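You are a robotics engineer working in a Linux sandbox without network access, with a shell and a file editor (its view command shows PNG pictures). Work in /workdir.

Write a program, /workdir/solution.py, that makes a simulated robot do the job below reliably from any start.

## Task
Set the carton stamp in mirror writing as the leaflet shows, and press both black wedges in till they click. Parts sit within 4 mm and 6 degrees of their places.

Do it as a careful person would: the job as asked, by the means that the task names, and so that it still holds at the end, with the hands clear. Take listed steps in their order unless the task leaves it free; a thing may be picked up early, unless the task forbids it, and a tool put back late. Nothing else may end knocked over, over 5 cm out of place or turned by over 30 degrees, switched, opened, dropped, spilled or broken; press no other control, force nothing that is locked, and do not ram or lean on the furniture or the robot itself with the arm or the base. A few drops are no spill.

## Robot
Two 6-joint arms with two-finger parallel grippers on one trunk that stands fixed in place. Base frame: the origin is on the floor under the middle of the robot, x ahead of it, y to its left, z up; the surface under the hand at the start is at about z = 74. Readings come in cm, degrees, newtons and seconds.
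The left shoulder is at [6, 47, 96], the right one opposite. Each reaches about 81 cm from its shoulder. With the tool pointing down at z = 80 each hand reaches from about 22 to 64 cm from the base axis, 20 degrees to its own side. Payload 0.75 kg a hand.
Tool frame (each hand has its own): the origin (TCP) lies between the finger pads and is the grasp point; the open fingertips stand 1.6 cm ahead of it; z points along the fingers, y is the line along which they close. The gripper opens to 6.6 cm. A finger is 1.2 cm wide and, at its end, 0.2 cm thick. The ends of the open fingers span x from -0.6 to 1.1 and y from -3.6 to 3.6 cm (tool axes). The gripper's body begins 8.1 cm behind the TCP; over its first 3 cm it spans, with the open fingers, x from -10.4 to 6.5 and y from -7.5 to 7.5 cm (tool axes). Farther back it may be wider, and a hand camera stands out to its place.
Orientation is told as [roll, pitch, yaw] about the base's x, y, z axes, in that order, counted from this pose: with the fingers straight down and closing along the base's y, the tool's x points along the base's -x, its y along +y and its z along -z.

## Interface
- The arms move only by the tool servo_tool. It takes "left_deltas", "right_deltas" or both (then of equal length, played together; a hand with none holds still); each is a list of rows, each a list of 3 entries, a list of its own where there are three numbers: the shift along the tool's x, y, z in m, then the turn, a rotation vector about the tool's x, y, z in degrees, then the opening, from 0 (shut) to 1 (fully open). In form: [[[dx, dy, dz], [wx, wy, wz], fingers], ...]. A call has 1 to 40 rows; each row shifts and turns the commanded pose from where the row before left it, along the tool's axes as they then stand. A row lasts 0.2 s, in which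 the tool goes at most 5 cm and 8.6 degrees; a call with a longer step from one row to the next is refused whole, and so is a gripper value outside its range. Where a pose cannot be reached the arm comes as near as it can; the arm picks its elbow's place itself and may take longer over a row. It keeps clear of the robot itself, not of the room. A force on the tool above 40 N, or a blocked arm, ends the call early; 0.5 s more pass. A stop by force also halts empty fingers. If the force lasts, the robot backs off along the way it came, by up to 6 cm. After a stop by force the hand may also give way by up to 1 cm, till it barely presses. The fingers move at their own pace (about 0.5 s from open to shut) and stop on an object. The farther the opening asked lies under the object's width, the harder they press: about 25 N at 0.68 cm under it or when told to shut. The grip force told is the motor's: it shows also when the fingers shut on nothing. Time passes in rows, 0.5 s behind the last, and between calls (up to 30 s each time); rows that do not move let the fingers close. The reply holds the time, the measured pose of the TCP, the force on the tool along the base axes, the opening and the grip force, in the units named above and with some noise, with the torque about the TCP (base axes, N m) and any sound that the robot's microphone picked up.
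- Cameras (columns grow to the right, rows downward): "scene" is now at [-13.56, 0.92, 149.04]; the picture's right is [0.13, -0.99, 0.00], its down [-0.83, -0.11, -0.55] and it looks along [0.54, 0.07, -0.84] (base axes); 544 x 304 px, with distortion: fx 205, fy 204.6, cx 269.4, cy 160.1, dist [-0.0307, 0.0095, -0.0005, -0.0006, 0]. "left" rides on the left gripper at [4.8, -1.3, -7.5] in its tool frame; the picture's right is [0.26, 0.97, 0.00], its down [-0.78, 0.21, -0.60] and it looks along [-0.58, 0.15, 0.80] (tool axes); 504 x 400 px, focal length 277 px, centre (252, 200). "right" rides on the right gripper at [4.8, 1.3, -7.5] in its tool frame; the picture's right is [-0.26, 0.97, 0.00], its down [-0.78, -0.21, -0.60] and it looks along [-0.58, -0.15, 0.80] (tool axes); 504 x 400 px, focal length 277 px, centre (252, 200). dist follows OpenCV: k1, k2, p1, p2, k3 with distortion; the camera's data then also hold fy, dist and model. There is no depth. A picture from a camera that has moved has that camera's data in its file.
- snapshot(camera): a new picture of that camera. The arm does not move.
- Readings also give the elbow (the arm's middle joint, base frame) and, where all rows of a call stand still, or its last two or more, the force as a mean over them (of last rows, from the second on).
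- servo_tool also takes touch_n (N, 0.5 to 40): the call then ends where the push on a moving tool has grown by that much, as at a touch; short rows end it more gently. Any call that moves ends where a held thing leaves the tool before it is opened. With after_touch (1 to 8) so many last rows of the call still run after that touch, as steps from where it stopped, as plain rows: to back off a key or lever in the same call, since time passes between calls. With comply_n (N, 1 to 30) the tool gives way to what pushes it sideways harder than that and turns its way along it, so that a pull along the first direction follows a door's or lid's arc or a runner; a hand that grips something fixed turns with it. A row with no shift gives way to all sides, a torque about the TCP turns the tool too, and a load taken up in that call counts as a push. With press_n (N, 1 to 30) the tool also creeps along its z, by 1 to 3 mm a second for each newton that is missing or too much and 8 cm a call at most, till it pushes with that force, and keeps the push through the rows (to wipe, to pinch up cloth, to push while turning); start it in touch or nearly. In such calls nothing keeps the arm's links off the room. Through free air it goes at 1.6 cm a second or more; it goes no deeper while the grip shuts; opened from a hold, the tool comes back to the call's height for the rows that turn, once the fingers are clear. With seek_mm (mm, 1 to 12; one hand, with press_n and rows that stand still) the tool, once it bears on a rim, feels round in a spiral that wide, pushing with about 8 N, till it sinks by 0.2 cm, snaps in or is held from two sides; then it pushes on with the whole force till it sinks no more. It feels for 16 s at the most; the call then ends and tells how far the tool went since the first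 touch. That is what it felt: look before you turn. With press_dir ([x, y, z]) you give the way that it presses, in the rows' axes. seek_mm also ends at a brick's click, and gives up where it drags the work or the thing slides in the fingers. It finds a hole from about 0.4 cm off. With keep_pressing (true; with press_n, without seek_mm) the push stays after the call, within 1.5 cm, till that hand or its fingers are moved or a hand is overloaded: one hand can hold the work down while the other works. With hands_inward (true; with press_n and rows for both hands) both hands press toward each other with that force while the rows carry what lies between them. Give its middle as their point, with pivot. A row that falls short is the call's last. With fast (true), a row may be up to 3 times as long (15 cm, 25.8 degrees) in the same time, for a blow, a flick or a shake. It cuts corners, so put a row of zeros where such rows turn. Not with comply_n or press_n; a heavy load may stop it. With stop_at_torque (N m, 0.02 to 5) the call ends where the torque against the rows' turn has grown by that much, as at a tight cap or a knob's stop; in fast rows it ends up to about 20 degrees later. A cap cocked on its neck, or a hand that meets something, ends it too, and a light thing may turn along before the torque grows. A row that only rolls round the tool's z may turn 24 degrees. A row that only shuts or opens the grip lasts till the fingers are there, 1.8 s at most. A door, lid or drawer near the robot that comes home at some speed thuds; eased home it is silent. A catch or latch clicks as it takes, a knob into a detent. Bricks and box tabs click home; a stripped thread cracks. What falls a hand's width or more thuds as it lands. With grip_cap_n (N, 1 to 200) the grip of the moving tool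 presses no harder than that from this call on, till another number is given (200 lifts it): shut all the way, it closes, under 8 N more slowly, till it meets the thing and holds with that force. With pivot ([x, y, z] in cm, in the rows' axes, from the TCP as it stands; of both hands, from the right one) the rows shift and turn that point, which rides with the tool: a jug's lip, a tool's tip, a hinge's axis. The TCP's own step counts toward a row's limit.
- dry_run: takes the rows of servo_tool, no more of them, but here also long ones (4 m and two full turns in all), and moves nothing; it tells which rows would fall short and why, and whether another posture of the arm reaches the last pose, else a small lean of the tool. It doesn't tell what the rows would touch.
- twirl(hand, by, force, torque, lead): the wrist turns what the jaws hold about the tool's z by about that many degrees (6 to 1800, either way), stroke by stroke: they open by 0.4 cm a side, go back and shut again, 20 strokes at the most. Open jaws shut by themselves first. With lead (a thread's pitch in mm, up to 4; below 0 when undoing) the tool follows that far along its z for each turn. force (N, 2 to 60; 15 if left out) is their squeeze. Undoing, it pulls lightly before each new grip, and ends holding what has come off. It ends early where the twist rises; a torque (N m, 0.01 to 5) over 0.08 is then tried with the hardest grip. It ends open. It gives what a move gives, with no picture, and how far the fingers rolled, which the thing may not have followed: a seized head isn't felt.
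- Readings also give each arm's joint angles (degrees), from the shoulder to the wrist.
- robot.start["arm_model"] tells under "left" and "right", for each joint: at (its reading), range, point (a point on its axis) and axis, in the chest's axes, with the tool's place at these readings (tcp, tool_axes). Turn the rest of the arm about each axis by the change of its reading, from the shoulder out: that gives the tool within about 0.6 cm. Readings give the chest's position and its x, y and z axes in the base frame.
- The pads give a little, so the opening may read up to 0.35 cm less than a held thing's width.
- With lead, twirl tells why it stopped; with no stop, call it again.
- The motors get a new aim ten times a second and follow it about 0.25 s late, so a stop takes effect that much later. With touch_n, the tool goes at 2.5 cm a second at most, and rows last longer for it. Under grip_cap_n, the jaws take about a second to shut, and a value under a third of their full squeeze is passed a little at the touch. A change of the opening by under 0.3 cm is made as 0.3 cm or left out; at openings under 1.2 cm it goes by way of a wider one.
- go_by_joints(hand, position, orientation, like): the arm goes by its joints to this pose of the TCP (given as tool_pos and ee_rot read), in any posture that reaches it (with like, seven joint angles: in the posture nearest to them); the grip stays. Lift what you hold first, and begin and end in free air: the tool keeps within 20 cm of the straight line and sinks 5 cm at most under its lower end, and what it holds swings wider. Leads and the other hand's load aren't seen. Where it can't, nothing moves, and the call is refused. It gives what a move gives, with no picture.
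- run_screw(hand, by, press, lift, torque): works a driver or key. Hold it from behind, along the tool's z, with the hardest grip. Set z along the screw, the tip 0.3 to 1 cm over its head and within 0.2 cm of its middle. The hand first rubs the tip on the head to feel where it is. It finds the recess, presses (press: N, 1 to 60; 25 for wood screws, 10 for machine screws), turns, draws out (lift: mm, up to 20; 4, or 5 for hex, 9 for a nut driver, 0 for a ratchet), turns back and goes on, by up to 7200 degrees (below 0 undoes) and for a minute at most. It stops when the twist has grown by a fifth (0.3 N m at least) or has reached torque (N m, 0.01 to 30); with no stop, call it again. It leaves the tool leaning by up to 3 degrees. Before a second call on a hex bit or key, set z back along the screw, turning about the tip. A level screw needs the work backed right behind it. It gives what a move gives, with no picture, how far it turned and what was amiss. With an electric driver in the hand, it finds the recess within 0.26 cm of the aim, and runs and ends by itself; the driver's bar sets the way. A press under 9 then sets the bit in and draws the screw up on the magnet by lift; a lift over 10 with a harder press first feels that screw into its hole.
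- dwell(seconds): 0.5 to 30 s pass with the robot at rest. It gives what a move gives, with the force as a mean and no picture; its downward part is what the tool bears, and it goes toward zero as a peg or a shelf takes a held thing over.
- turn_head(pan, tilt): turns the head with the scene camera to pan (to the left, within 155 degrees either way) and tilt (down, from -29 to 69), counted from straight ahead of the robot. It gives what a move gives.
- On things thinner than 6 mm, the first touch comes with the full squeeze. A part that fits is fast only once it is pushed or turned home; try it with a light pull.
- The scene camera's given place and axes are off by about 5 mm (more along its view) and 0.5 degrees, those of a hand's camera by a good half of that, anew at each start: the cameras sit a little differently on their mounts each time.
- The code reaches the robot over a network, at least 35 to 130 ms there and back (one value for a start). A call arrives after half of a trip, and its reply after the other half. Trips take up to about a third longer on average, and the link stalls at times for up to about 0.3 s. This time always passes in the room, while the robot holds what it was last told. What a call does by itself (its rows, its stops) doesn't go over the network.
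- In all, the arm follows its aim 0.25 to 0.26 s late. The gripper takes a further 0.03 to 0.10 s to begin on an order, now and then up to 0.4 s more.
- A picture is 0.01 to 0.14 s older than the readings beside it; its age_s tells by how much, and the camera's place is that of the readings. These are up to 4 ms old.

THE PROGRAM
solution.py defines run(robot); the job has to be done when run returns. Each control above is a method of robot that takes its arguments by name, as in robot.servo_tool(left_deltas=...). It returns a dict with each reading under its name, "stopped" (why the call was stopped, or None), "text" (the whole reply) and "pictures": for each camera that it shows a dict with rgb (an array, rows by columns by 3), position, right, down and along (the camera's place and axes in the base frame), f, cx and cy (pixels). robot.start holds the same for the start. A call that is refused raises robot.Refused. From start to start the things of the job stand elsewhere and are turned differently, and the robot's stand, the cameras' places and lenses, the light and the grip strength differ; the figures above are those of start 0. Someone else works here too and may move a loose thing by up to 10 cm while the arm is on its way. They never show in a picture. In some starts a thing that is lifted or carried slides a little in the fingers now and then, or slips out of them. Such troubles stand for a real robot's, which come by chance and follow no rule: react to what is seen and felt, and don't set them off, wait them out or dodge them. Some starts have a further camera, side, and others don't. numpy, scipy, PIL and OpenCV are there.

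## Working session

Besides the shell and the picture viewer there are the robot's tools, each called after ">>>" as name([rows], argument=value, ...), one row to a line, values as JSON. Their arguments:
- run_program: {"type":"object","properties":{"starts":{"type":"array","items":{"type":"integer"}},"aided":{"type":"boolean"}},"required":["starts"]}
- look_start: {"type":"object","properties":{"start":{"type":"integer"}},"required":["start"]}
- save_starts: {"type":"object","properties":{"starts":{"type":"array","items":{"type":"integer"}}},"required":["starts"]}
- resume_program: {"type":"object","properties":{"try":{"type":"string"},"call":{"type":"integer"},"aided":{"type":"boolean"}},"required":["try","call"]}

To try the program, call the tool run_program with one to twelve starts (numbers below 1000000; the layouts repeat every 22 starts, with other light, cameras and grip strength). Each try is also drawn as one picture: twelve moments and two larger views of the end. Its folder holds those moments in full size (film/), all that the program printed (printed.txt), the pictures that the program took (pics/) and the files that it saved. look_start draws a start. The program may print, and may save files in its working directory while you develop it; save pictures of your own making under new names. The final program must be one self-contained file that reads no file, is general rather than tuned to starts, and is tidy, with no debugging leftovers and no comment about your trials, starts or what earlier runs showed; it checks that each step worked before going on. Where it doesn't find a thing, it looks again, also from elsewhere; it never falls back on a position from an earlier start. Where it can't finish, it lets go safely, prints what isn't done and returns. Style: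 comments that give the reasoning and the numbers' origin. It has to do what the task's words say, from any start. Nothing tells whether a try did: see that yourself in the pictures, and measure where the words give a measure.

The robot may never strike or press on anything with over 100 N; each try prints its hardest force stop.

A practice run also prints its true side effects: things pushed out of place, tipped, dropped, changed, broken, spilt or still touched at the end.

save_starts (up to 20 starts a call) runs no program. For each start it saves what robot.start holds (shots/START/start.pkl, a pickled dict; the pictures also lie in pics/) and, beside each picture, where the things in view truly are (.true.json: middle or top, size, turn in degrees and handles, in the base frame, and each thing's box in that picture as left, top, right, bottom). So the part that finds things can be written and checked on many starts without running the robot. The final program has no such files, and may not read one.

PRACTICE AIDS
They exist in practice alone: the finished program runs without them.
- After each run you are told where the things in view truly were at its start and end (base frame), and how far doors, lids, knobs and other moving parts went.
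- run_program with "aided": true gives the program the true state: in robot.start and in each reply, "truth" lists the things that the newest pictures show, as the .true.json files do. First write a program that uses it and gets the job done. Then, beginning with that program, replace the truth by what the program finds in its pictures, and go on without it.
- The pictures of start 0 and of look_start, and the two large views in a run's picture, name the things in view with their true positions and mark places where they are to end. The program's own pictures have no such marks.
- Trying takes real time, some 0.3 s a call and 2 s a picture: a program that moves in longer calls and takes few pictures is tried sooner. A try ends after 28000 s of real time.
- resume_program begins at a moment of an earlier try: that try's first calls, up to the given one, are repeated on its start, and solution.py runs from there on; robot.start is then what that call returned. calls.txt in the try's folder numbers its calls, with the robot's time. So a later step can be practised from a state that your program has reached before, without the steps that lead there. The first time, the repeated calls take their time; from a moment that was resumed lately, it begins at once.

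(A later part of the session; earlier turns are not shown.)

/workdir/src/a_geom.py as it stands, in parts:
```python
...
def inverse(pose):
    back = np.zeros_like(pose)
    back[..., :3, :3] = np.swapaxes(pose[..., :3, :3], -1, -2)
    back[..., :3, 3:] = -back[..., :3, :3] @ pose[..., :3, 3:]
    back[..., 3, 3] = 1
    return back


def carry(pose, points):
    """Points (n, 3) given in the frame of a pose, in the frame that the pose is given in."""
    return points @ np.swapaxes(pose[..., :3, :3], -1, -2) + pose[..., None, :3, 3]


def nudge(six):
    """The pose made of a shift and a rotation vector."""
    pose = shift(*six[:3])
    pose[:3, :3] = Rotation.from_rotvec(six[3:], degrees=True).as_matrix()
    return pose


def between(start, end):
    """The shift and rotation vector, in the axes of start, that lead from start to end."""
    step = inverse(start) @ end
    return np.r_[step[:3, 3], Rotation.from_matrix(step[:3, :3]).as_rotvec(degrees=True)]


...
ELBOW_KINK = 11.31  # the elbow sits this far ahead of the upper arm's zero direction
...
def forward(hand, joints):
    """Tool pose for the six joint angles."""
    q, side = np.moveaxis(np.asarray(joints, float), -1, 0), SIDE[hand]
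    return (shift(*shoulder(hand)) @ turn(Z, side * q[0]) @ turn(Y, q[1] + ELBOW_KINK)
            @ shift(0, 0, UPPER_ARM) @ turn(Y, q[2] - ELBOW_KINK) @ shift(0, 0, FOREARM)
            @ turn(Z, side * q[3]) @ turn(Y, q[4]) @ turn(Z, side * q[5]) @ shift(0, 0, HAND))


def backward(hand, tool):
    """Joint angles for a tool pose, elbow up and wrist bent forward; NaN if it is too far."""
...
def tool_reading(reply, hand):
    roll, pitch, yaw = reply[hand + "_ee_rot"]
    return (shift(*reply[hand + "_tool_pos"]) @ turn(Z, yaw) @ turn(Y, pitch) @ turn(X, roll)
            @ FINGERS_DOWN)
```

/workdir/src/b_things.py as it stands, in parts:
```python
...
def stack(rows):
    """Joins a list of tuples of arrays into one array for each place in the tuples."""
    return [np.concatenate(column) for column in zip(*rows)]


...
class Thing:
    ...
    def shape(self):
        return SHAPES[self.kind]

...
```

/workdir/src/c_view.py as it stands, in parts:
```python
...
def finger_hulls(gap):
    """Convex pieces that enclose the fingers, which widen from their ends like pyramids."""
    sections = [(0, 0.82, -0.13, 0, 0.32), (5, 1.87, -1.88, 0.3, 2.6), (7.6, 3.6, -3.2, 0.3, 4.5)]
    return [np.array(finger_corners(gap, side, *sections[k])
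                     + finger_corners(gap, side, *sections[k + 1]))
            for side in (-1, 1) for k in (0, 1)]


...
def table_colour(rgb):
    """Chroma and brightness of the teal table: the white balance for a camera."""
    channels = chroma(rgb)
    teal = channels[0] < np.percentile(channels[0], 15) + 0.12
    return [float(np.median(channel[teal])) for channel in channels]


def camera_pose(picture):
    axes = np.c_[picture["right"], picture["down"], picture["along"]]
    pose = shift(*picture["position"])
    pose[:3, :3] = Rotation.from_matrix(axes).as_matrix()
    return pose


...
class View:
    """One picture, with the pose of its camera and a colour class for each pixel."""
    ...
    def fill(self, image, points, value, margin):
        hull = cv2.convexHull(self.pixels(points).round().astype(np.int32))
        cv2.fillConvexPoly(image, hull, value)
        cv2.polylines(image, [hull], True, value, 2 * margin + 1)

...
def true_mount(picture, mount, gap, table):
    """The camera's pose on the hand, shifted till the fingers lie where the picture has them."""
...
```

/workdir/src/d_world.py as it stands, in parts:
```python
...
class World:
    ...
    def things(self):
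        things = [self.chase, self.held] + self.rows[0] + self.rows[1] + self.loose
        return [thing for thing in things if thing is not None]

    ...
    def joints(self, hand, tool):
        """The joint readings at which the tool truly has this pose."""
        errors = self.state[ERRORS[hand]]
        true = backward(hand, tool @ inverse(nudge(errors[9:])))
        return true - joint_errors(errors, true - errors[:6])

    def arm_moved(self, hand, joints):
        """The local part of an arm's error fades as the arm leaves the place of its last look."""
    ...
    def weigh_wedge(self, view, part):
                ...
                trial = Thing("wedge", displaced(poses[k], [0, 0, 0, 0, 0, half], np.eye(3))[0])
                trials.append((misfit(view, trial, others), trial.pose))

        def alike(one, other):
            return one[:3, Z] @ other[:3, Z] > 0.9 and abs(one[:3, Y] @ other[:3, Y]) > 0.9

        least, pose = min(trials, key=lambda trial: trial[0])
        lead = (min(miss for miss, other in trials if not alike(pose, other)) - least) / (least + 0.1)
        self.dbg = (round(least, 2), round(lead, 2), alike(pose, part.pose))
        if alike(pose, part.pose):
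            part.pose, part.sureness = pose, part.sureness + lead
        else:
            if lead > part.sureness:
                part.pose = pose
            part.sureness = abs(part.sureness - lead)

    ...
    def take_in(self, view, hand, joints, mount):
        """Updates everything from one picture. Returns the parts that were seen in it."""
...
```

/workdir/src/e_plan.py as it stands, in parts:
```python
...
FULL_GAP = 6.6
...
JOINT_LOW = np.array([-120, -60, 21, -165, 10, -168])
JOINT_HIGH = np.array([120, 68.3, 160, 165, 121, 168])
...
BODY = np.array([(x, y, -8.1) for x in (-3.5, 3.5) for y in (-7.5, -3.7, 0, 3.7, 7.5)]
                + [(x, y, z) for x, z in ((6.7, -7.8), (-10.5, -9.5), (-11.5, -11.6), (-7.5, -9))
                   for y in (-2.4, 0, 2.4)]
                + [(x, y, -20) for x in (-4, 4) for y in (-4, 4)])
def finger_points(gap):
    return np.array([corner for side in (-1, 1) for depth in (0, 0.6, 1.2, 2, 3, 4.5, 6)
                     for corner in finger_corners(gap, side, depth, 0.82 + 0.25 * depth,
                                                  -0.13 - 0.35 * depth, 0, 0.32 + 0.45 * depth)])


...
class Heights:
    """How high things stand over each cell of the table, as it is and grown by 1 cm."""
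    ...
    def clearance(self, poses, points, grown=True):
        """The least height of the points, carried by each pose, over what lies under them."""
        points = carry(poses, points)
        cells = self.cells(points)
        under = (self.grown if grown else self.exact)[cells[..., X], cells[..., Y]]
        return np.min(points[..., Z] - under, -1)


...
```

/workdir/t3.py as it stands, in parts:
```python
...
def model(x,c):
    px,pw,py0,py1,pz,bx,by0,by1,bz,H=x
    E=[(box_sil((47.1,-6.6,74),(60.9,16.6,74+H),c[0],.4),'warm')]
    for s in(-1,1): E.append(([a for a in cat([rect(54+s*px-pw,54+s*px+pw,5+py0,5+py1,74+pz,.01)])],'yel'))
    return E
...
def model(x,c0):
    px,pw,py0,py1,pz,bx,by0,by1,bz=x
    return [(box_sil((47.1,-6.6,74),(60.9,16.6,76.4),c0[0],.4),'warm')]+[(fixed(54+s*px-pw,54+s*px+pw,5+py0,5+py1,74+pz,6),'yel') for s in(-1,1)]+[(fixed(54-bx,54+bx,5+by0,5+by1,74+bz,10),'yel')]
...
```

```bash
cd /workdir; cat src/e_plan.py
```

```text
# ---------------------------------------------------------------------------------------------
# Planning. Poses of a hand are rated by how near they come to the joints' ends and to a height
# map of the table; a part that cannot go straight into the chase is set down and taken anew.
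# ---------------------------------------------------------------------------------------------
FULL_GAP = 6.6

# Joint ranges with a margin for friction and error; the wrist's bend also keeps clear of zero,
# where its two rolls line up. Within SOFT of an end, a pose starts to cost.
JOINT_LOW = np.array([-120, -60, 21, -165, 10, -168])
JOINT_HIGH = np.array([120, 68.3, 160, 165, 121, 168])
SOFT = np.array([10, 6, 10, 40, 18, 25])

# Corners of the gripper's rail, of the hand camera, of the housing opposite it and of the wrist.
BODY = np.array([(x, y, -8.1) for x in (-3.5, 3.5) for y in (-7.5, -3.7, 0, 3.7, 7.5)]
                + [(x, y, z) for x, z in ((6.7, -7.8), (-10.5, -9.5), (-11.5, -11.6), (-7.5, -9))
                   for y in (-2.4, 0, 2.4)]
                + [(x, y, -20) for x in (-4, 4) for y in (-4, 4)])


def finger_points(gap):
    return np.array([corner for side in (-1, 1) for depth in (0, 0.6, 1.2, 2, 3, 4.5, 6)
                     for corner in finger_corners(gap, side, depth, 0.82 + 0.25 * depth,
                                                  -0.13 - 0.35 * depth, 0, 0.32 + 0.45 * depth)])


def leaning(azimuth, lean):
    """The tool leaning from straight down toward an azimuth, with its camera on the upper side."""
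    return turn(Z, azimuth) @ turn(Y, -np.asarray(lean)) @ turn(Z, 180) @ FINGERS_DOWN


def raised(pose, height):
    return shift(0, 0, height) @ pose


def strain(joints):
    room = np.nan_to_num(np.minimum(joints - JOINT_LOW, JOINT_HIGH - joints), nan=-1) / SOFT
    return np.where(room.min(-1) < 0, np.inf, np.sum(np.clip(1 - room, 0, 1)**2, -1))


class Heights:
    """How high things stand over each cell of the table, as it is and grown by 1 cm."""

    CELL, CORNER = 0.2, np.array([-10, -90])

    def __init__(self, world, without=()):
        self.exact = np.full((550, 900), TABLE_TOP, np.float32)
        # The robot's platform, and the leaflet that leans back behind the chase.
        self.draw(box((-10, -90, 0), (19.5, 90, 0)), 84)
        middle = 0 if world.chase is None else world.chase.place[Y]
        for x in np.arange(72.5, 86):
            self.draw(box((x, middle - 21, 0), (100, middle + 21, 0)), TABLE_TOP + 2.2 * (x - 71.5))
        if world.chase is not None:
            pose = world.chase.pose
            self.draw(carry(pose, world.chase.shape.corners), pose[Z, 3] + CHASE_TOP)
            for x in ROW_X:
                self.draw(carry(pose, box((x - 1.9, -ROW_END + 0.1, 0), (x + 1.9, ROW_END - 0.1, 0))),
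                          pose[Z, 3] + CHASE_FLOOR)
        parts = [carry(part.pose, box(-part.shape.size / 2, part.shape.size / 2))
                 for part in world.rows[0] + world.rows[1] + world.loose if part not in without]
        for corners in sorted(parts, key=lambda corners: corners[:, Z].max()):
            self.draw(corners, corners[:, Z].max())
        self.grown = cv2.dilate(self.exact, cv2.getStructuringElement(cv2.MORPH_ELLIPSE, (11, 11)))

    def cells(self, points):
        return np.clip((points[..., :2] - self.CORNER) / self.CELL + 0.5, 0, [549, 899]).astype(int)

    def draw(self, corners, height):
        hull = cv2.convexHull(self.cells(corners)[:, ::-1].astype(np.int32))
        cv2.fillConvexPoly(self.exact, hull, float(height))

    def clearance(self, poses, points, grown=True):
        """The least height of the points, carried by each pose, over what lies under them."""
        points = carry(poses, points)
        cells = self.cells(points)
        under = (self.grown if grown else self.exact)[cells[..., X], cells[..., Y]]
        return np.min(points[..., Z] - under, -1)


def rate(world, hand, tools, heights, gap):
    """A cost for each tool pose: inf where the arm cannot go, or where the hand would touch."""
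    cost = np.full(tools.shape[:-2], np.inf)
    down = tools[..., Z, Z] < -0.4
    cost[down] = strain(world.joints(hand, tools[down]))
    good = np.isfinite(cost)
    body = heights.clearance(tools[good], BODY)
    fingers = heights.clearance(tools[good], finger_points(gap), grown=False)
    crowded = heights.clearance(tools[good], finger_points(gap)) < 0
    cost[good] += np.where((body < 0.9) | (fingers < 0.1), np.inf,
                           np.clip(2.5 - body, 0, 2)**2 / 2 + 0.5 * crowded)
    return cost


def grasps(kind):
    """All grips of a part, as tool poses in the part's frame, and the width that each one spans.

    The jaws close across its width or its length, and come from any side in steps of 5 degrees.
    The fingertips go to its middle: that is level with the rim when a block stands in its
    channel. Across a wedge they stay higher, to clear the block beside it.
    """
    azimuth, lean = grid([90, -90, 0, 180], np.arange(-180, 180, 5))
    across = np.abs(azimuth) == 90
    height = np.where(across, 0.7, 0) if kind == "wedge" else np.full(len(lean), -0.1)
    return (shift(0, 0, height) @ leaning(azimuth, lean) @ shift(*-FINGERTIP),
            np.where(across, SHAPES[kind].size[X], SHAPES[kind].size[Y]))


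def open_for(width):
    """The gap with which a part is approached."""
    return min(width + 2.0, FULL_GAP)


def rate_grasps(world, hand, kind, poses, heights, wanted=None):
    """Costs (pose, grasp) of taking a part from these poses, or of setting it down there."""
    tools, widths = grasps(kind)
    cost = np.full((len(poses), len(tools)), np.inf)
    for width in np.unique(widths):
        columns = np.flatnonzero((widths == width) & (True if wanted is None else wanted))
        # The fingers have to come from above, with the jaws about level.
        rows, kept = np.nonzero((poses[:, Z, :3] @ tools[columns, :3, Z].T < -0.5)
                                & (np.abs(poses[:, Z, :3] @ tools[columns, :3, Y].T) < 0.6))
        placed = poses[rows] @ tools[columns[kept]]
        # The camera sees best from straight above, where a lean of 35 degrees puts it.
        sidelong = np.degrees(np.arccos(np.clip(placed[:, Z, :3] @ [0.57, 0, -0.82], -1, 1)))
        cost[rows, columns[kept]] = rate(world, hand, placed, heights, open_for(width)) + sidelong / 80
    return cost


def loading_poses(world, kind, row):
    """Poses of a part standing in the free left end of its channel, and their costs.

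    Tipping it toward the left shoulder lengthens the reach. That is harmless, as it turns in the
    plane of the channel and falls level when let go.
    """
    size = SHAPES[kind].size
    if kind == "wedge":
        places, tips = [ROW_END - 1.2], [0, 2, 4]
    else:
        # Each finger needs room beside the block: 0.9 cm at the wall, and 1.5 cm at the taller
        # block on its right. More room at the wall lets the push that follows begin lower.
        last = world.rows[row][-1] if world.rows[row] else None
        face = -ROW_END if last is None else left_face(world, last)
        places = [y for y in ROW_END - size[X] / 2 - np.array([2.7, 2.1, 1.5, 0.9])
                  if y - size[X] / 2 - face > 1.8] or [ROW_END - size[X] / 2 - 0.9]
        tips = [0, 3, 6, 9, 12]
    y, tip, half = grid(places, tips, [0, 180] if kind in EITHER_WAY_ROUND else [0])
    height = CHASE_FLOOR + size[Z] / 2 + size[X] / 2 * np.sin(np.radians(tip))
    return (shift(ROW_X[row], y, height + (0.7 if kind == "wedge" else 0)) @ turn(X, -tip)
            @ turn(Z, half - 90), tip / 12 + (y - min(places)) / 4)


def left_face(world, part):
    """Where along its channel a part ends, in the chase's y."""
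    return (inverse(world.chase.pose) @ part.pose)[Y, 3] + part.shape.size[X] / 2


def rate_loading(world, tools, heights):
    """Costs of tool poses over the chase: jaws along the row, with the camera looking down."""
    cost = np.full(tools.shape[:-2], np.inf)
    local = inverse(world.chase.pose) @ tools
    lean = np.degrees(np.arctan2(local[..., X, Z], -local[..., Z, Z]))
    good = (local[..., Y, Y] < -0.9) & (lean > 15) & (lean < 48)
    body = heights.clearance(tools[good], BODY)
    cost[good] = (2 * strain(world.joints("left", tools[good])) + np.abs(lean[good] - 32) / 15
                  + np.where(body < 0.9, np.inf, np.clip(2.5 - body, 0, 2)**2 / 2))
    return cost


def free_spots(heights, count):
    """Places on the table with nothing near, in the region that both hands reach well."""
    x, y = grid(np.arange(26, 50, 1.0), np.arange(-24, 45, 1.0))
    room = cv2.distanceTransform((heights.exact <= TABLE_TOP).astype(np.uint8), cv2.DIST_L2, 5)
    room = room[tuple(heights.cells(np.c_[x, y]).T)] * heights.CELL
    cost = np.clip(7 - room, 0, 7)**2 / 6 + np.hypot((x - 36) / 20, (y - 10) / 40)
    spots = []
    for k in np.argsort(cost):
        if room[k] > 3.6 and all(np.hypot(x[k] - a, y[k] - b) > 4 for a, b, _ in spots):
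            spots.append((x[k], y[k], cost[k]))
    return np.array(spots[:count])


def table_poses(kind, heights, faces=range(6)):
    """Poses in which a part may be set down, and their costs."""
    spots, ways = free_spots(heights, 20), resting_ways(kind)
    spot, angle, face = grid(range(len(spots)), np.arange(0, 360, 15), faces)
    return (shift(spots[spot, 0], spots[spot, 1], TABLE_TOP) @ turn(Z, angle) @ ways[face],
            spots[spot, 2] + 2.0 * (ways[face, Z, Z] < -0.5))


class Move:
    """A part's next move: the hand, its pose for the grip, and where the part is then to go."""

    def __init__(self, cost, part, hand, grip, askew, width, goal):
        self.cost, self.part, self.hand, self.width = cost, part, hand, width
        self.grip = grip  # the tool in the part's frame, once the jaws have squared the part
        self.askew = askew  # a turn of the tool about the part's middle before they have
        self.goal = goal  # a pose on the table, or None for the chase

    def tool(self):
        middle = shift(*self.part.place)
        return middle @ self.askew @ inverse(middle) @ self.part.pose @ self.grip


def plan(world, part, row):
    """The first move of the cheapest chain of grips that ends with the part in its channel."""
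    heights = Heights(world, [part])
    tools, widths = grasps(part.kind)
    # A part at the end of the reach may be taken with the jaws turned or tipped a little.
    spin, tip, side = grid([0, -10, 10, -20, 20], [0, 8], [0, 1])
    toward = np.array([np.degrees(np.arctan2(*(part.place - shoulder(hand))[1::-1]))
                       for hand in SIDE])[side]
    askew = turn(Z, toward) @ turn(Y, -tip) @ turn(Z, spin - toward)
    middle = shift(*part.place)
    here = np.array([rate_grasps(world, hand, part.kind, middle @ askew[side == k]
                                 @ inverse(middle) @ part.pose, heights)
                     + (np.abs(spin) / 7 + tip / 5)[side == k, None] for k, hand in enumerate(SIDE)])
    seats, seat_cost = loading_poses(world, part.kind, row)
    value = np.full((2, len(tools)), np.inf)
    value[0] = np.min(rate_loading(world, (world.chase.pose @ seats)[:, None] @ tools, heights)
                      + seat_cost[:, None], 0)
    square = np.where(np.arange(here.shape[1])[:, None] == 0, 0, np.inf)
    total, goals = here + square + value[:, None], None
    poses, pose_cost = table_poses(part.kind, heights)
    for _ in range(4):
        if total.min() < (3.5 if goals is None else np.inf):
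            break
        # One more regrasp: the best table poses for the grips so far, and the grips that lead
        # to those poses.
        onward = pose_cost + np.min([rate_grasps(world, hand, part.kind, poses, heights,
                                                 np.isfinite(value[k])) + value[k]
                                     for k, hand in enumerate(SIDE)], (0, 2))
        best = np.flatnonzero(np.isfinite(onward))
        best = best[np.random.default_rng(0).permutation(len(best))[:700]]
        if len(best) == 0:
            break
        setting = np.array([rate_grasps(world, hand, part.kind, poses[best], heights)
                            + onward[best, None] for hand in SIDE]) + 1.0
        value = setting.min(1)
        if total.min() < (here + value[:, None]).min():
            break
        total, goals = here + value[:, None], poses[best][setting.argmin(1)]
    k, way, grasp = np.unravel_index(np.argmin(total), total.shape)
    if not np.isfinite(total.min()):
        return None
    return Move(total.min(), part, list(SIDE)[k], tools[grasp], askew[side == k][way],
                widths[grasp], None if goals is None else goals[k, grasp])
```

View /workdir/start0/pics/000_scene.png

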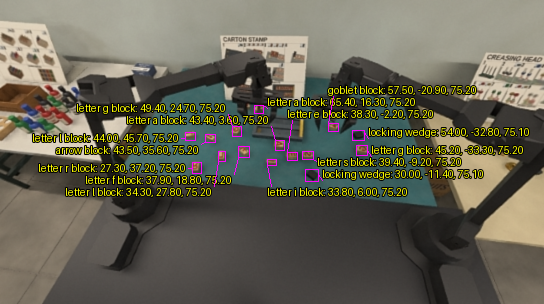

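```bash
cd /workdir; cat vt.py; cat an7.py; cat solution.py; cat up.py mont.py; ls runs runs/008*; ls v | head -50
```

```text
for f in 'a_geom b_things c_view d_world'.split(): exec(compile(open(f'src/{f}.py').read(),f,'exec'))
import pickle,time,json,sys
np.set_printoptions(precision=2,suppress=True,linewidth=170)
def tname(n): return {'arrow block':'arrow','goblet block':'goblet','locking wedge':'wedge','stamp chase':'chase'}.get(n) or n.split()[1].upper()
def draw(view,things):
    im=cv2.resize(view.rgb.astype('u1'),None,fx=2,fy=2,interpolation=cv2.INTER_CUBIC)
    for t in things:
        P=t.shape.outline(carry(inverse(t.pose),view.eye[None])[0])[0]
        if t.kind=='chase': P=np.vstack([P,CHASE_MARKS[0]])
        for u in view.pixels(carry(t.pose,P))*2+.5:
            if 0<=u[0]<1007 and 0<=u[1]<799: im[int(u[1]+.5),int(u[0]+.5)]=(255,255,255) if t.kind!='chase' else (255,0,255)
    return im
def show(n,ims,c=2):
    ims=list(ims)+[ims[0]*0]*(-len(ims)%c); cv2.imwrite(f'v/{n}.png',np.vstack([np.hstack(ims[i:i+c]) for i in range(0,len(ims),c)])[...,::-1])
def look(W,h,p,gap,nom,mount,table):
    q=backward(h,camera_pose(p)@inverse(nom)); W.arm_moved(h,q)
    tool=W.tool(h,q); v=View(p,tool@mount,table)
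    for hull in finger_hulls(gap): v.fill(v.colours,carry(tool,hull),HIDDEN,2)
    if W.chase is None: W.find_chase(v)
    parts=W.track(v); parts+=W.discover(v,[])
    W.fit(v,h,q,mount,[(t,W.slack(t)*2,np.eye(3),False) for t in parts],(10,5,3,2))
    return v,parts,q
exec(open('vt.py').read()); exec(compile(open('src/e_plan.py').read(),'e_plan','exec'))
def layout(s):
    T={(t['name'],tuple(t['centre'])):t for f in ('left','right','scene','side') for t in (json.load(open(f'shots/{s}/pics/000_{f}.true.json'))['things'] if __import__('os').path.exists(f'shots/{s}/pics/000_{f}.true.json') else [])}
    W=World()
    for t in T.values():
        k=tname(t['name']); x,y,z=t['centre']
        if k=='chase': W.chase=Thing(k,None); W.place_chase(x,y,0)
        else: W.loose.append(Thing(k,shift(x,y,74)@turn(Z,t['yaw'])@resting_ways(k)[int(k=='wedge')]))
    if W.chase is None: W.chase=Thing('chase',None); W.place_chase(54,-5,0); print('no chase',end=' ')
    return W
for s in map(int,sys.argv[1:]):
    W=layout(s); t0=time.time(); out=[]; n=0
    for row,kinds in STEPS:
        for k in kinds:
            o=''
            for it in range(5):
                c=[p for p in W.loose if p.kind==k]
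                ms=[m for m in (plan(W,p,row) for p in c) if m]
                if not ms:
                    o+='X'+str([p.place[:2].round().tolist() for p in c]); 
                    if not c: W.loose.append(Thing(k,shift(30,0,75))); c=W.loose[-1:]
                    p=c[0]; break
                m=min(ms,key=lambda m:m.cost); p=m.part; T=m.tool(); n+=1
                sk=between(np.eye(4),m.askew)[3:]
                o+=f"{m.hand[0]}{np.degrees(np.arccos(-T[2,2]))*np.sign(T[2,0]):.0f}"+(f"~{sk[2]:.0f}/{np.hypot(*sk[:2]):.0f}" if abs(sk).max()>1 else '')+(f"({m.cost:.0f})" if m.cost>7 else '')
                if m.goal is None: break
                p.pose=m.goal
            W.loose.remove(p); y=-10+sum(q.shape.size[0] for q in W.rows[row])+p.shape.size[0]/2
            p.pose=W.chase.pose@shift(ROW_X[row],y,p.shape.size[2]/2)@turn(Z,-90); W.rows[row].append(p); out.append(k[:2]+':'+o)
    print(s,'y',W.chase.place[1],n,'%.0fs'%(time.time()-t0),*out,flush=True)
import itertools

import cv2
import numpy as np
from scipy.spatial.transform import Rotation

# ---------------------------------------------------------------------------------------------
# Geometry. Lengths are in cm, angles in degrees. A pose is a 4 x 4 matrix, and the helpers
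# also take stacks of them, so that thousands of candidate poses can be tested at once.
# ---------------------------------------------------------------------------------------------
X, Y, Z = 0, 1, 2


def shift(x, y, z):
    x, y, z = np.broadcast_arrays(x, y, z)
    pose = np.tile(np.eye(4), x.shape + (1, 1))
    pose[..., :3, 3] = np.stack([x, y, z], -1)
    return pose


def turn(axis, degrees):
    angle = np.radians(degrees)
    i, j = (axis + 1) % 3, (axis + 2) % 3
    pose = np.tile(np.eye(4), np.shape(angle) + (1, 1))
    pose[..., i, i] = pose[..., j, j] = np.cos(angle)
    pose[..., j, i] = np.sin(angle)
    pose[..., i, j] = -np.sin(angle)
    return pose


def inverse(pose):
    back = np.zeros_like(pose)
    back[..., :3, :3] = np.swapaxes(pose[..., :3, :3], -1, -2)
    back[..., :3, 3:] = -back[..., :3, :3] @ pose[..., :3, 3:]
    back[..., 3, 3] = 1
    return back


def carry(pose, points):
    """Points (n, 3) given in the frame of a pose, in the frame that the pose is given in."""
    return points @ np.swapaxes(pose[..., :3, :3], -1, -2) + pose[..., None, :3, 3]


def nudge(six):
    """The pose made of a shift and a rotation vector."""
    pose = shift(*six[:3])
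    pose[:3, :3] = Rotation.from_rotvec(six[3:], degrees=True).as_matrix()
    return pose


def between(start, end):
    """The shift and rotation vector, in the axes of start, that lead from start to end."""
    step = inverse(start) @ end
    return np.r_[step[:3, 3], Rotation.from_matrix(step[:3, :3]).as_rotvec(degrees=True)]


def heading(pose, axis=X):
    return np.degrees(np.arctan2(pose[..., Y, axis], pose[..., X, axis]))


def grid(*ranges):
    """Every combination of the values, as one flat array for each range."""
    return [values.ravel() for values in np.meshgrid(*ranges, indexing="ij")]


# ---------------------------------------------------------------------------------------------
# Kinematics. Link lengths and joint ranges are those of robot.start["arm_model"].
# ---------------------------------------------------------------------------------------------
SIDE = {"left": -1, "right": 1}
UPPER_ARM, FOREARM, HAND = 30.594, 30.0, 19.974
ELBOW_KINK = 11.31  # the elbow sits this far ahead of the upper arm's zero direction
FINGERS_DOWN = np.diag([-1.0, 1, -1, 1])  # the tool's axes at roll = pitch = yaw = 0


def shoulder(hand):
    return np.array([6.0, -47.0 * SIDE[hand], 96.0])


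def forward(hand, joints):
    """Tool pose for the six joint angles."""
    q, side = np.moveaxis(np.asarray(joints, float), -1, 0), SIDE[hand]
    return (shift(*shoulder(hand)) @ turn(Z, side * q[0]) @ turn(Y, q[1] + ELBOW_KINK)
            @ shift(0, 0, UPPER_ARM) @ turn(Y, q[2] - ELBOW_KINK) @ shift(0, 0, FOREARM)
            @ turn(Z, side * q[3]) @ turn(Y, q[4]) @ turn(Z, side * q[5]) @ shift(0, 0, HAND))


def backward(hand, tool):
    """Joint angles for a tool pose, elbow up and wrist bent forward; NaN if it is too far."""
    side = SIDE[hand]
    wrist = tool[..., :3, 3] - HAND * tool[..., :3, Z] - shoulder(hand)
    span = np.linalg.norm(wrist, axis=-1)
    with np.errstate(invalid="ignore"):
        bend = np.arccos((span**2 - UPPER_ARM**2 - FOREARM**2) / (2 * UPPER_ARM * FOREARM))
        rise = np.arccos((span**2 + UPPER_ARM**2 - FOREARM**2) / (2 * UPPER_ARM * span))
        waist, upper, bend = np.degrees([np.arctan2(wrist[..., Y], wrist[..., X]),
                                         np.arccos(wrist[..., Z] / span) - rise, bend])
        rest = inverse(turn(Z, waist) @ turn(Y, upper + bend)) @ tool
        roll, pitch, spin = np.degrees([np.arctan2(rest[..., Y, Z], rest[..., X, Z]),
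                                        np.arccos(np.clip(rest[..., Z, Z], -1, 1)),
                                        np.arctan2(rest[..., Z, Y], -rest[..., Z, X])])
    return np.stack([side * waist, upper - ELBOW_KINK, bend + ELBOW_KINK,
                     side * roll, pitch, side * spin], -1)


def tool_reading(reply, hand):
    roll, pitch, yaw = reply[hand + "_ee_rot"]
    return (shift(*reply[hand + "_tool_pos"]) @ turn(Z, yaw) @ turn(Y, pitch) @ turn(X, roll)
            @ FINGERS_DOWN)

import pickle
def run(robot):
    log=[]
    T={h:shift(55,-SIDE[h]*12,84)@turn(Y,-35)@turn(Z,180)@FINGERS_DOWN for h in SIDE}
    for h in SIDE:
        T0=shift(-8,-SIDE[h]*5,10)@T[h]; e=Rotation.from_matrix((T0@FINGERS_DOWN)[:3,:3]).as_euler('xyz',degrees=True)
        r=robot.go_by_joints(hand=h,position=list(T0[:3,3]),orientation=list(e))
    cmd={h:shift(-8,-SIDE[h]*5,10)@T[h] for h in SIDE}
    def go(tag,dl,dr,n=1):
        new={'left':dl,'right':dr}; rows={}
        for h in SIDE:
            s=between(cmd[h],new[h])/n; rows[h+'_deltas']=[[list(s[:3]/100),list(s[3:]),1.0]]*n
        r=robot.servo_tool(**rows); cmd.update(new); rec(tag,r)
    def rec(tag,r): log.append(dict(tag=tag,cmd=dict(cmd),r={k:v for k,v in r.items() if k not in('truth','pictures')}))
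    go('in',T['left'],T['right'],5)
    for k in range(8): go('still',cmd['left'],cmd['right'])
    for k in range(6): rec('dwell',robot.dwell(seconds=.5 if k<4 else 5))
    def step(tag,d,n=1):
        q=backward('right',cmd['right'])
        go(tag,shift(*d)@cmd['left'],forward('right',q+np.array(d)[[0,2,1,1,0,2]]*[1,-2,1,1,1,1]),n)
    for k in range(14): step('x+',(.05,0,0))
    for k in range(16): step('x-',(-.05,0,0))
    for k in range(10): step('z-',(0,0,-.05))
    for k in range(14): step('y+',(0,.05,0))
    pickle.dump(log,open('log.pkl','wb'))
import sys, cv2
# up.py in out scale [x0 y0 x1 y1] [rot180]
a=sys.argv
im=cv2.imread(a[1]); s=float(a[3])
if len(a)>=8: im=im[int(a[5]):int(a[7]),int(a[4]):int(a[6])]
if a[-1]=='r': im=im[::-1,::-1]
cv2.imwrite(a[2],cv2.resize(im,None,fx=s,fy=s,interpolation=cv2.INTER_CUBIC))
import sys, cv2, numpy as np
# mont.py out scale cols [r] files...
a=sys.argv; out=a[1]; s=float(a[2]); c=int(a[3]); f=a[4:]
rot=f[0]=='r'
if rot: f=f[1:]
ims=[]
for x in f:
    im=cv2.imread(x)
    if rot and 'scene' not in x: im=im[::-1,::-1]
    im=cv2.resize(im,None,fx=s,fy=s,interpolation=cv2.INTER_CUBIC if s>1 else cv2.INTER_AREA)
    cv2.putText(im,x.split('/')[-1][:-4],(3,14),0,0.5,(0,255,255),1)
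    ims.append(im)
H=max(i.shape[0] for i in ims);W=max(i.shape[1] for i in ims)
M=np.zeros((H*((len(ims)+c-1)//c),W*c,3),np.uint8)
for k,i in enumerate(ims): M[k//c*H:k//c*H+i.shape[0],k%c*W:k%c*W+i.shape[1]]=i
cv2.imwrite(out,M)
runs:
002_start1
003_start0
004_start0
005_start0
006_start7
007_start1
007_start2
007_start3
008_start2

runs/008_start2:
calls.txt
film
film.png
log.pkl
pics
printed.txt
solution.py
a.png
b.png
```

```bash
cd /workdir; ls runs/00{2,3,4,5}*/pics | head -90; cat runs/008_start2/calls.txt | head -8
```

```text
runs/002_start1/pics:
000_left.json
000_left.png
000_right.json
000_right.png
000_scene.json
000_scene.png
000_side.json
000_side.png

runs/003_start0/pics:
000_left.json
000_left.png
000_right.json
000_right.png
000_scene.json
000_scene.png
003_left.json
003_left.png
005_left.json
005_left.png
008_left.json
008_left.png
010_left.json
010_left.png
012_left.json
012_left.png
014_left.json
014_left.png
017_left.json
017_left.png
019_scene.json
019_scene.png
021_right.json
021_right.png
023_right.json
023_right.png
026_right.json
026_right.png

runs/004_start0/pics:
000_left.json
000_left.png
000_right.json
000_right.png
000_scene.json
000_scene.png
005_left.json
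005_left.png
007_left.json
007_left.png
009_left.json
009_left.png
011_left.json
011_left.png
014_left.json
014_left.png
016_left.json
016_left.png
018_left.json
018_left.png
021_left.json
021_left.png
023_left.json
023_left.png
026_left.json
026_left.png
028_left.json
028_left.png
030_left.json
030_left.png
033_left.json
033_left.png
035_left.json
035_left.png
037_left.json
037_left.png
040_left.json
040_left.png
042_left.json
042_left.png
044_left.json
044_left.png
047_left.json
047_left.png
049_left.json
049_left.png
055_right.json
055_right.png
057_right.json
1 2.9 s go_by_joints
2 5.7 s go_by_joints
3 7.3 s servo_tool
4 8.1 s servo_tool
5 8.8 s servo_tool
6 9.6 s servo_tool
7 10.3 s servo_tool
8 11.1 s servo_tool
```

```bash
cd /workdir; python mont.py v/a.png 0.7 4 r runs/003_start0/pics/0{03,05,08,10,12,14,17}_left.png runs/004_start0/pics/0{05,14,28,40,47}_left.png
```

```text
(no output)
```

View /workdir/v/a.png

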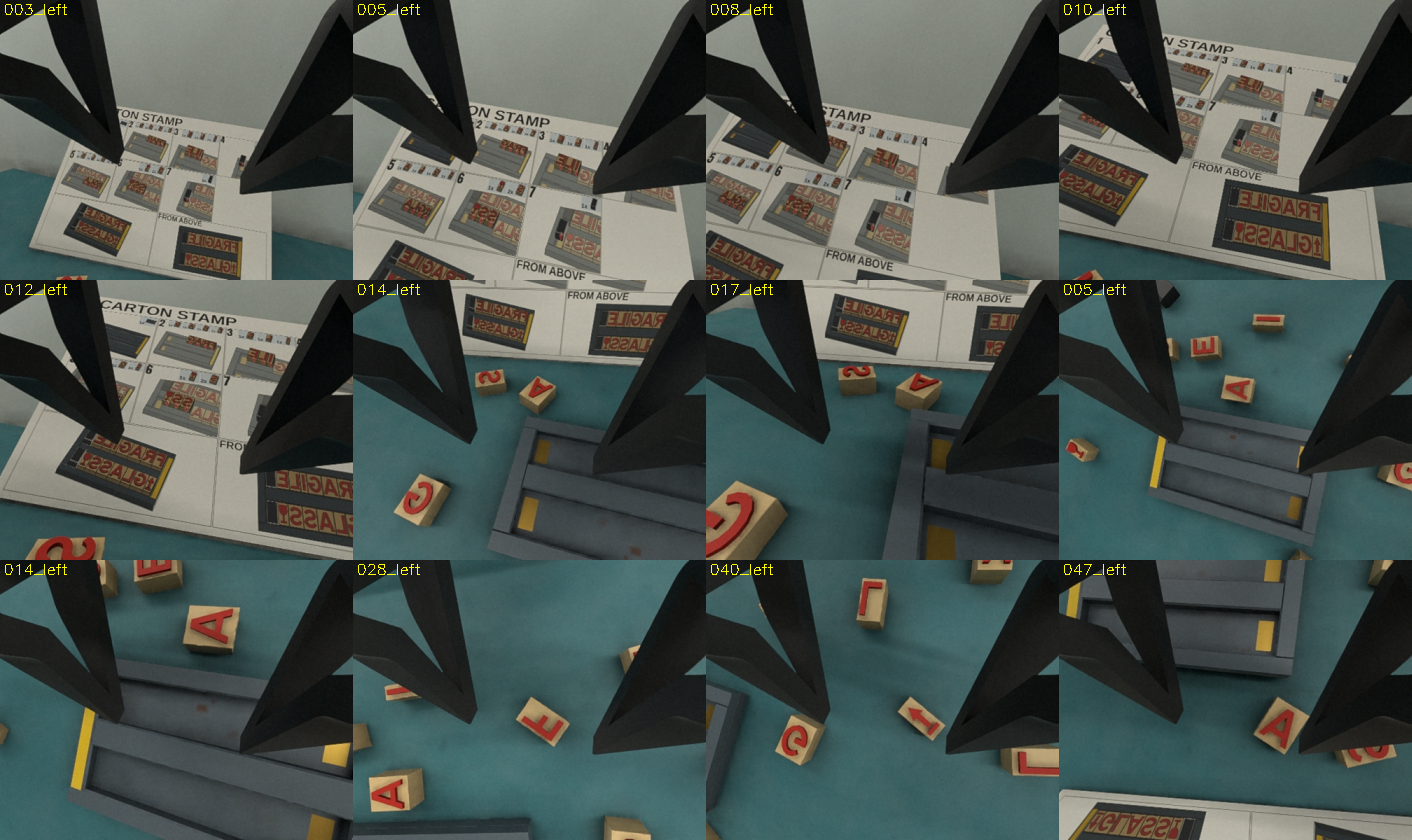

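```bash
cd /workdir; cat > src/f_arm.py <<'EOF'


# ---------------------------------------------------------------------------------------------
# An arm. Its joints are soft and stick, so each one is aimed ahead of where it is to stop, and
# the aim is taken back once it is there, lest it creep on.
# ---------------------------------------------------------------------------------------------
PARKED = np.array([5.0, -15, 125, 0, 70, 0])  # before its own shoulder, 22 cm over the table
ROW_SHIFT, ROW_TURN, MOST_ROWS = 4.0, 7.0, 40  # a little under what servo_tool takes in a row


def play(joints):
    """Middle and half width of the band by which an aim may lead a joint without moving it.

    The numbers come from driving each joint to and fro. The shoulder's grow with its load.
    """
    load = np.sin(np.radians(joints[..., 1:2] + ELBOW_KINK))
    return ([0, -0.58, -0.3, 0, 0, 0] + load * [0, -1.26, 0, 0, 0, 0],
            [0.16, 0.77, 0.45, 0.19, 0.23, 0.15] + load * [0, 0.65, 0, 0, 0, 0])


def apart(one, other):
    """The distance and the angle between two poses."""
    step = inverse(one) @ other
    cosine = (np.trace(step[..., :3, :3], axis1=-2, axis2=-1) - 1) / 2
    return np.linalg.norm(step[..., :3, 3], axis=-1), np.degrees(np.arccos(np.clip(cosine, -1, 1)))


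def polyline(corners, count=40):
    return np.vstack([np.linspace(a, b, count) for a, b in zip(corners, corners[1:])])


class Arm:
    def __init__(self, robot, hand, world):
        self.robot, self.hand, self.world = robot, hand, world
        picture = robot.start["pictures"][hand]
        self.told_mount = inverse(tool_reading(robot.start, hand)) @ camera_pose(picture)
        self.mount, self.mounts = self.told_mount, []
        self.table = table_colour(picture["rgb"])
        self.read(robot.start)
        self.aim = self.joints  # the joint angles of the commanded pose
        self.opening = 1.0
        self.in_hand = None  # the held part's pose in the tool frame
        self.view = None

    def read(self, reply):
        # The pose is read more finely than the joint angles.
        self.joints = backward(self.hand, tool_reading(reply, self.hand))
        self.gap = reply[self.hand + "_finger_gap"]

    def tool(self):
        return self.world.tool(self.hand, self.joints)

    def send(self, aims, **options):
        """Plays one row for each aim. Returns the last reply."""
        for first in range(0, len(aims), MOST_ROWS):
            chunk = np.vstack([self.aim, aims[first:first + MOST_ROWS]])
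            poses = forward(self.hand, chunk)
            steps = [between(a, b) for a, b in zip(poses, poses[1:])]
            rows = [[(step[:3] / 100).tolist(), step[3:].tolist(), self.opening] for step in steps]
            reply = self.robot.servo_tool(**{self.hand + "_deltas": rows}, **options)
            self.read(reply)
            self.aim = chunk[-1]
            if reply["stopped"]:
                # A stop drops the commanded pose; the next free moves find it again.
                self.aim = self.joints + play(self.joints)[0]
                break
        return reply

    def follow(self, path, pace=ROW_SHIFT, free=True):
        """Runs along a dense path of joint readings, at most pace cm a row, easing in and out."""
        path = np.vstack([self.joints, path])
        distance, angle = apart(forward(self.hand, path[:-1]), forward(self.hand, path[1:]))
        effort = np.max([distance / pace, angle / ROW_TURN,
                         np.abs(np.diff(path, axis=0)).max(1) / 12], 0)
        effort = np.r_[0, np.cumsum(effort + 1e-9)]
        time = np.linspace(0, 1, int(np.ceil(1.3 * effort[-1])) + 1)
        done = np.interp(time, [0, 0.15, 0.85, 1], [0, 0.06, 0.94, 1]) * effort[-1]
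        stops = np.stack([np.interp(done, effort, angles) for angles in path.T], 1)
        sense, aims = np.zeros(6), []
        for before, after in zip(stops, stops[1:]):
            sense = np.clip(sense + (after - before) / 0.04, -1, 1)
            middle, half = play(after)
            aims.append(after + middle + half * sense)
        # Two still rows let the joints arrive.
        reply = self.send(self.in_steps(aims + aims[-1:] * 2 + [stops[-1] + middle]))
        if free and not reply["stopped"]:
            self.aim = self.aim + 0.5 * (np.abs(sense) == 1) * (self.joints - stops[-1])
        return not reply["stopped"]

    def in_steps(self, aims):
        """Splits what has grown too long for a row, as where the shoulder's lead changes sides."""
        aims = np.vstack([self.aim, aims])
        distance, angle = apart(forward(self.hand, aims[:-1]), forward(self.hand, aims[1:]))
        counts = np.maximum(distance / 4.7, angle / 8.2).astype(int) + 1
        return np.vstack([np.linspace(a, b, n + 1)[1:] for a, b, n in zip(aims, aims[1:], counts)])

    def glide(self, tools, pace=1.0, free=True):
        """Takes the tool through these poses in straight lines. False if it cannot."""
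        corners = [self.tool()] + list(tools)
        poses = np.array([a @ nudge(share * between(a, b)) for a, b in zip(corners, corners[1:])
                          for share in np.linspace(0.1, 1, 10)])
        path = self.world.joints(self.hand, poses)
        if not np.all((path > JOINT_LOW - SPARE) & (path < JOINT_HIGH + SPARE)):
            return False
        return self.follow(path, pace, free)

    def trim(self, tool, tolerance):
        """Corrects the pose till the readings are within tolerance of it."""
        for _ in range(4):
            miss = self.tool()[:3, 3] - tool[:3, 3]
            if np.all(np.abs(miss) < tolerance) and apart(self.tool(), tool)[1] < 0.7:
                return True
            self.follow(self.world.joints(self.hand, tool))
        return False

    def travel(self, joints, gap=None):
        """Goes to these readings by its joints, with the shoulder raised to clear all things."""
        if gap is not None:
            self.opening = gap / FULL_GAP
        points = np.vstack([BODY, finger_points(FULL_GAP)])
        if self.in_hand is not None:
            points = np.vstack([points, carry(self.in_hand, self.world.held.shape.corners)])
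        heights = Heights(self.world)
        # A part that is not known yet may stand anywhere, and up to 4 cm high.
        heights.grown = np.maximum(heights.grown, TABLE_TOP + 3.5)
        for lift in np.arange(0, 40, 2)[:, None] * [0, -1, 0, 0, 0, 0]:
            crossing = np.linspace(self.joints, joints, 40) + lift
            if heights.clearance(self.world.tool(self.hand, crossing), points).min() > 2:
                break
        return self.follow(polyline([self.joints, self.joints + lift, joints + lift, joints]))

    def park(self):
        if np.abs(self.joints - PARKED).max() > 5:
            self.travel(PARKED)

    def grip(self, gap):
        self.opening = min(gap / FULL_GAP, 1.0)
        self.send([self.aim])

    def look(self):
        """Takes a picture into the world's model. Returns the parts that it shows."""
        world, held = self.world, self.world.held
        picture = self.robot.snapshot(camera=self.hand)["pictures"][self.hand]
        self.joints = backward(self.hand, camera_pose(picture) @ inverse(self.told_mount))
        if held is None and self.gap > FULL_GAP - 0.1 and len(self.mounts) < 5:
            mount, quality = true_mount(picture, self.told_mount, self.gap, self.table)
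            if quality > 0.7:
                self.mounts.append(mount)
                self.mount = np.median(self.mounts, 0)
        world.arm_moved(self.hand, self.joints)
        tool = self.tool()
        if held is not None:
            held.pose = tool @ self.in_hand
        self.view = View(picture, tool @ self.mount, self.table)
        for hull in finger_hulls(self.gap):
            self.view.fill(self.view.colours, carry(tool, hull), HIDDEN, 2)
        seen = world.take_in(self.view, self.hand, self.joints, self.mount)
        if held is not None:
            self.in_hand = inverse(self.tool()) @ held.pose
        return seen
EOF
python - <<'EOF'
import re
s=open('/workdir/src/e_plan.py').read()
s=s.replace("SOFT = np.array([10, 6, 10, 40, 18, 25])\n","SOFT = np.array([10, 6, 10, 40, 18, 25])\nSPARE = np.array([40, 1.7, 8, 8, 4, 6])  # how much of the margin a correction may use up\n")
open('/workdir/src/e_plan.py','w').write(s)
s=open('/workdir/src/d_world.py').read()
s=s.replace("        self.dbg = (round(least, 2), round(lead, 2), alike(pose, part.pose))\n","")
open('/workdir/src/d_world.py','w').write(s)
EOF
for s in 0 1 2 3; do python - <<EOF
import pickle
d=pickle.load(open('/workdir/shots/$s/start.pkl','rb'))
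print([ (t['name'],t['centre']) for t in d.get('truth',[]) if 'chase' in t['name']], list(d['pictures']), d['pictures']['left']['right'])
EOF
done; tail -5 runs/007_start2/printed.txt
```

```text
[] ['scene', 'right', 'left'] [-0.2572  0.9663  0.0125]
[] ['scene', 'right', 'left', 'side'] [-0.256   0.9666  0.0101]
[] ['scene', 'right', 'left', 'side'] [-0.2546  0.9669  0.0145]
[] ['scene', 'right', 'left', 'side'] [-0.2571  0.9663  0.0149]
```

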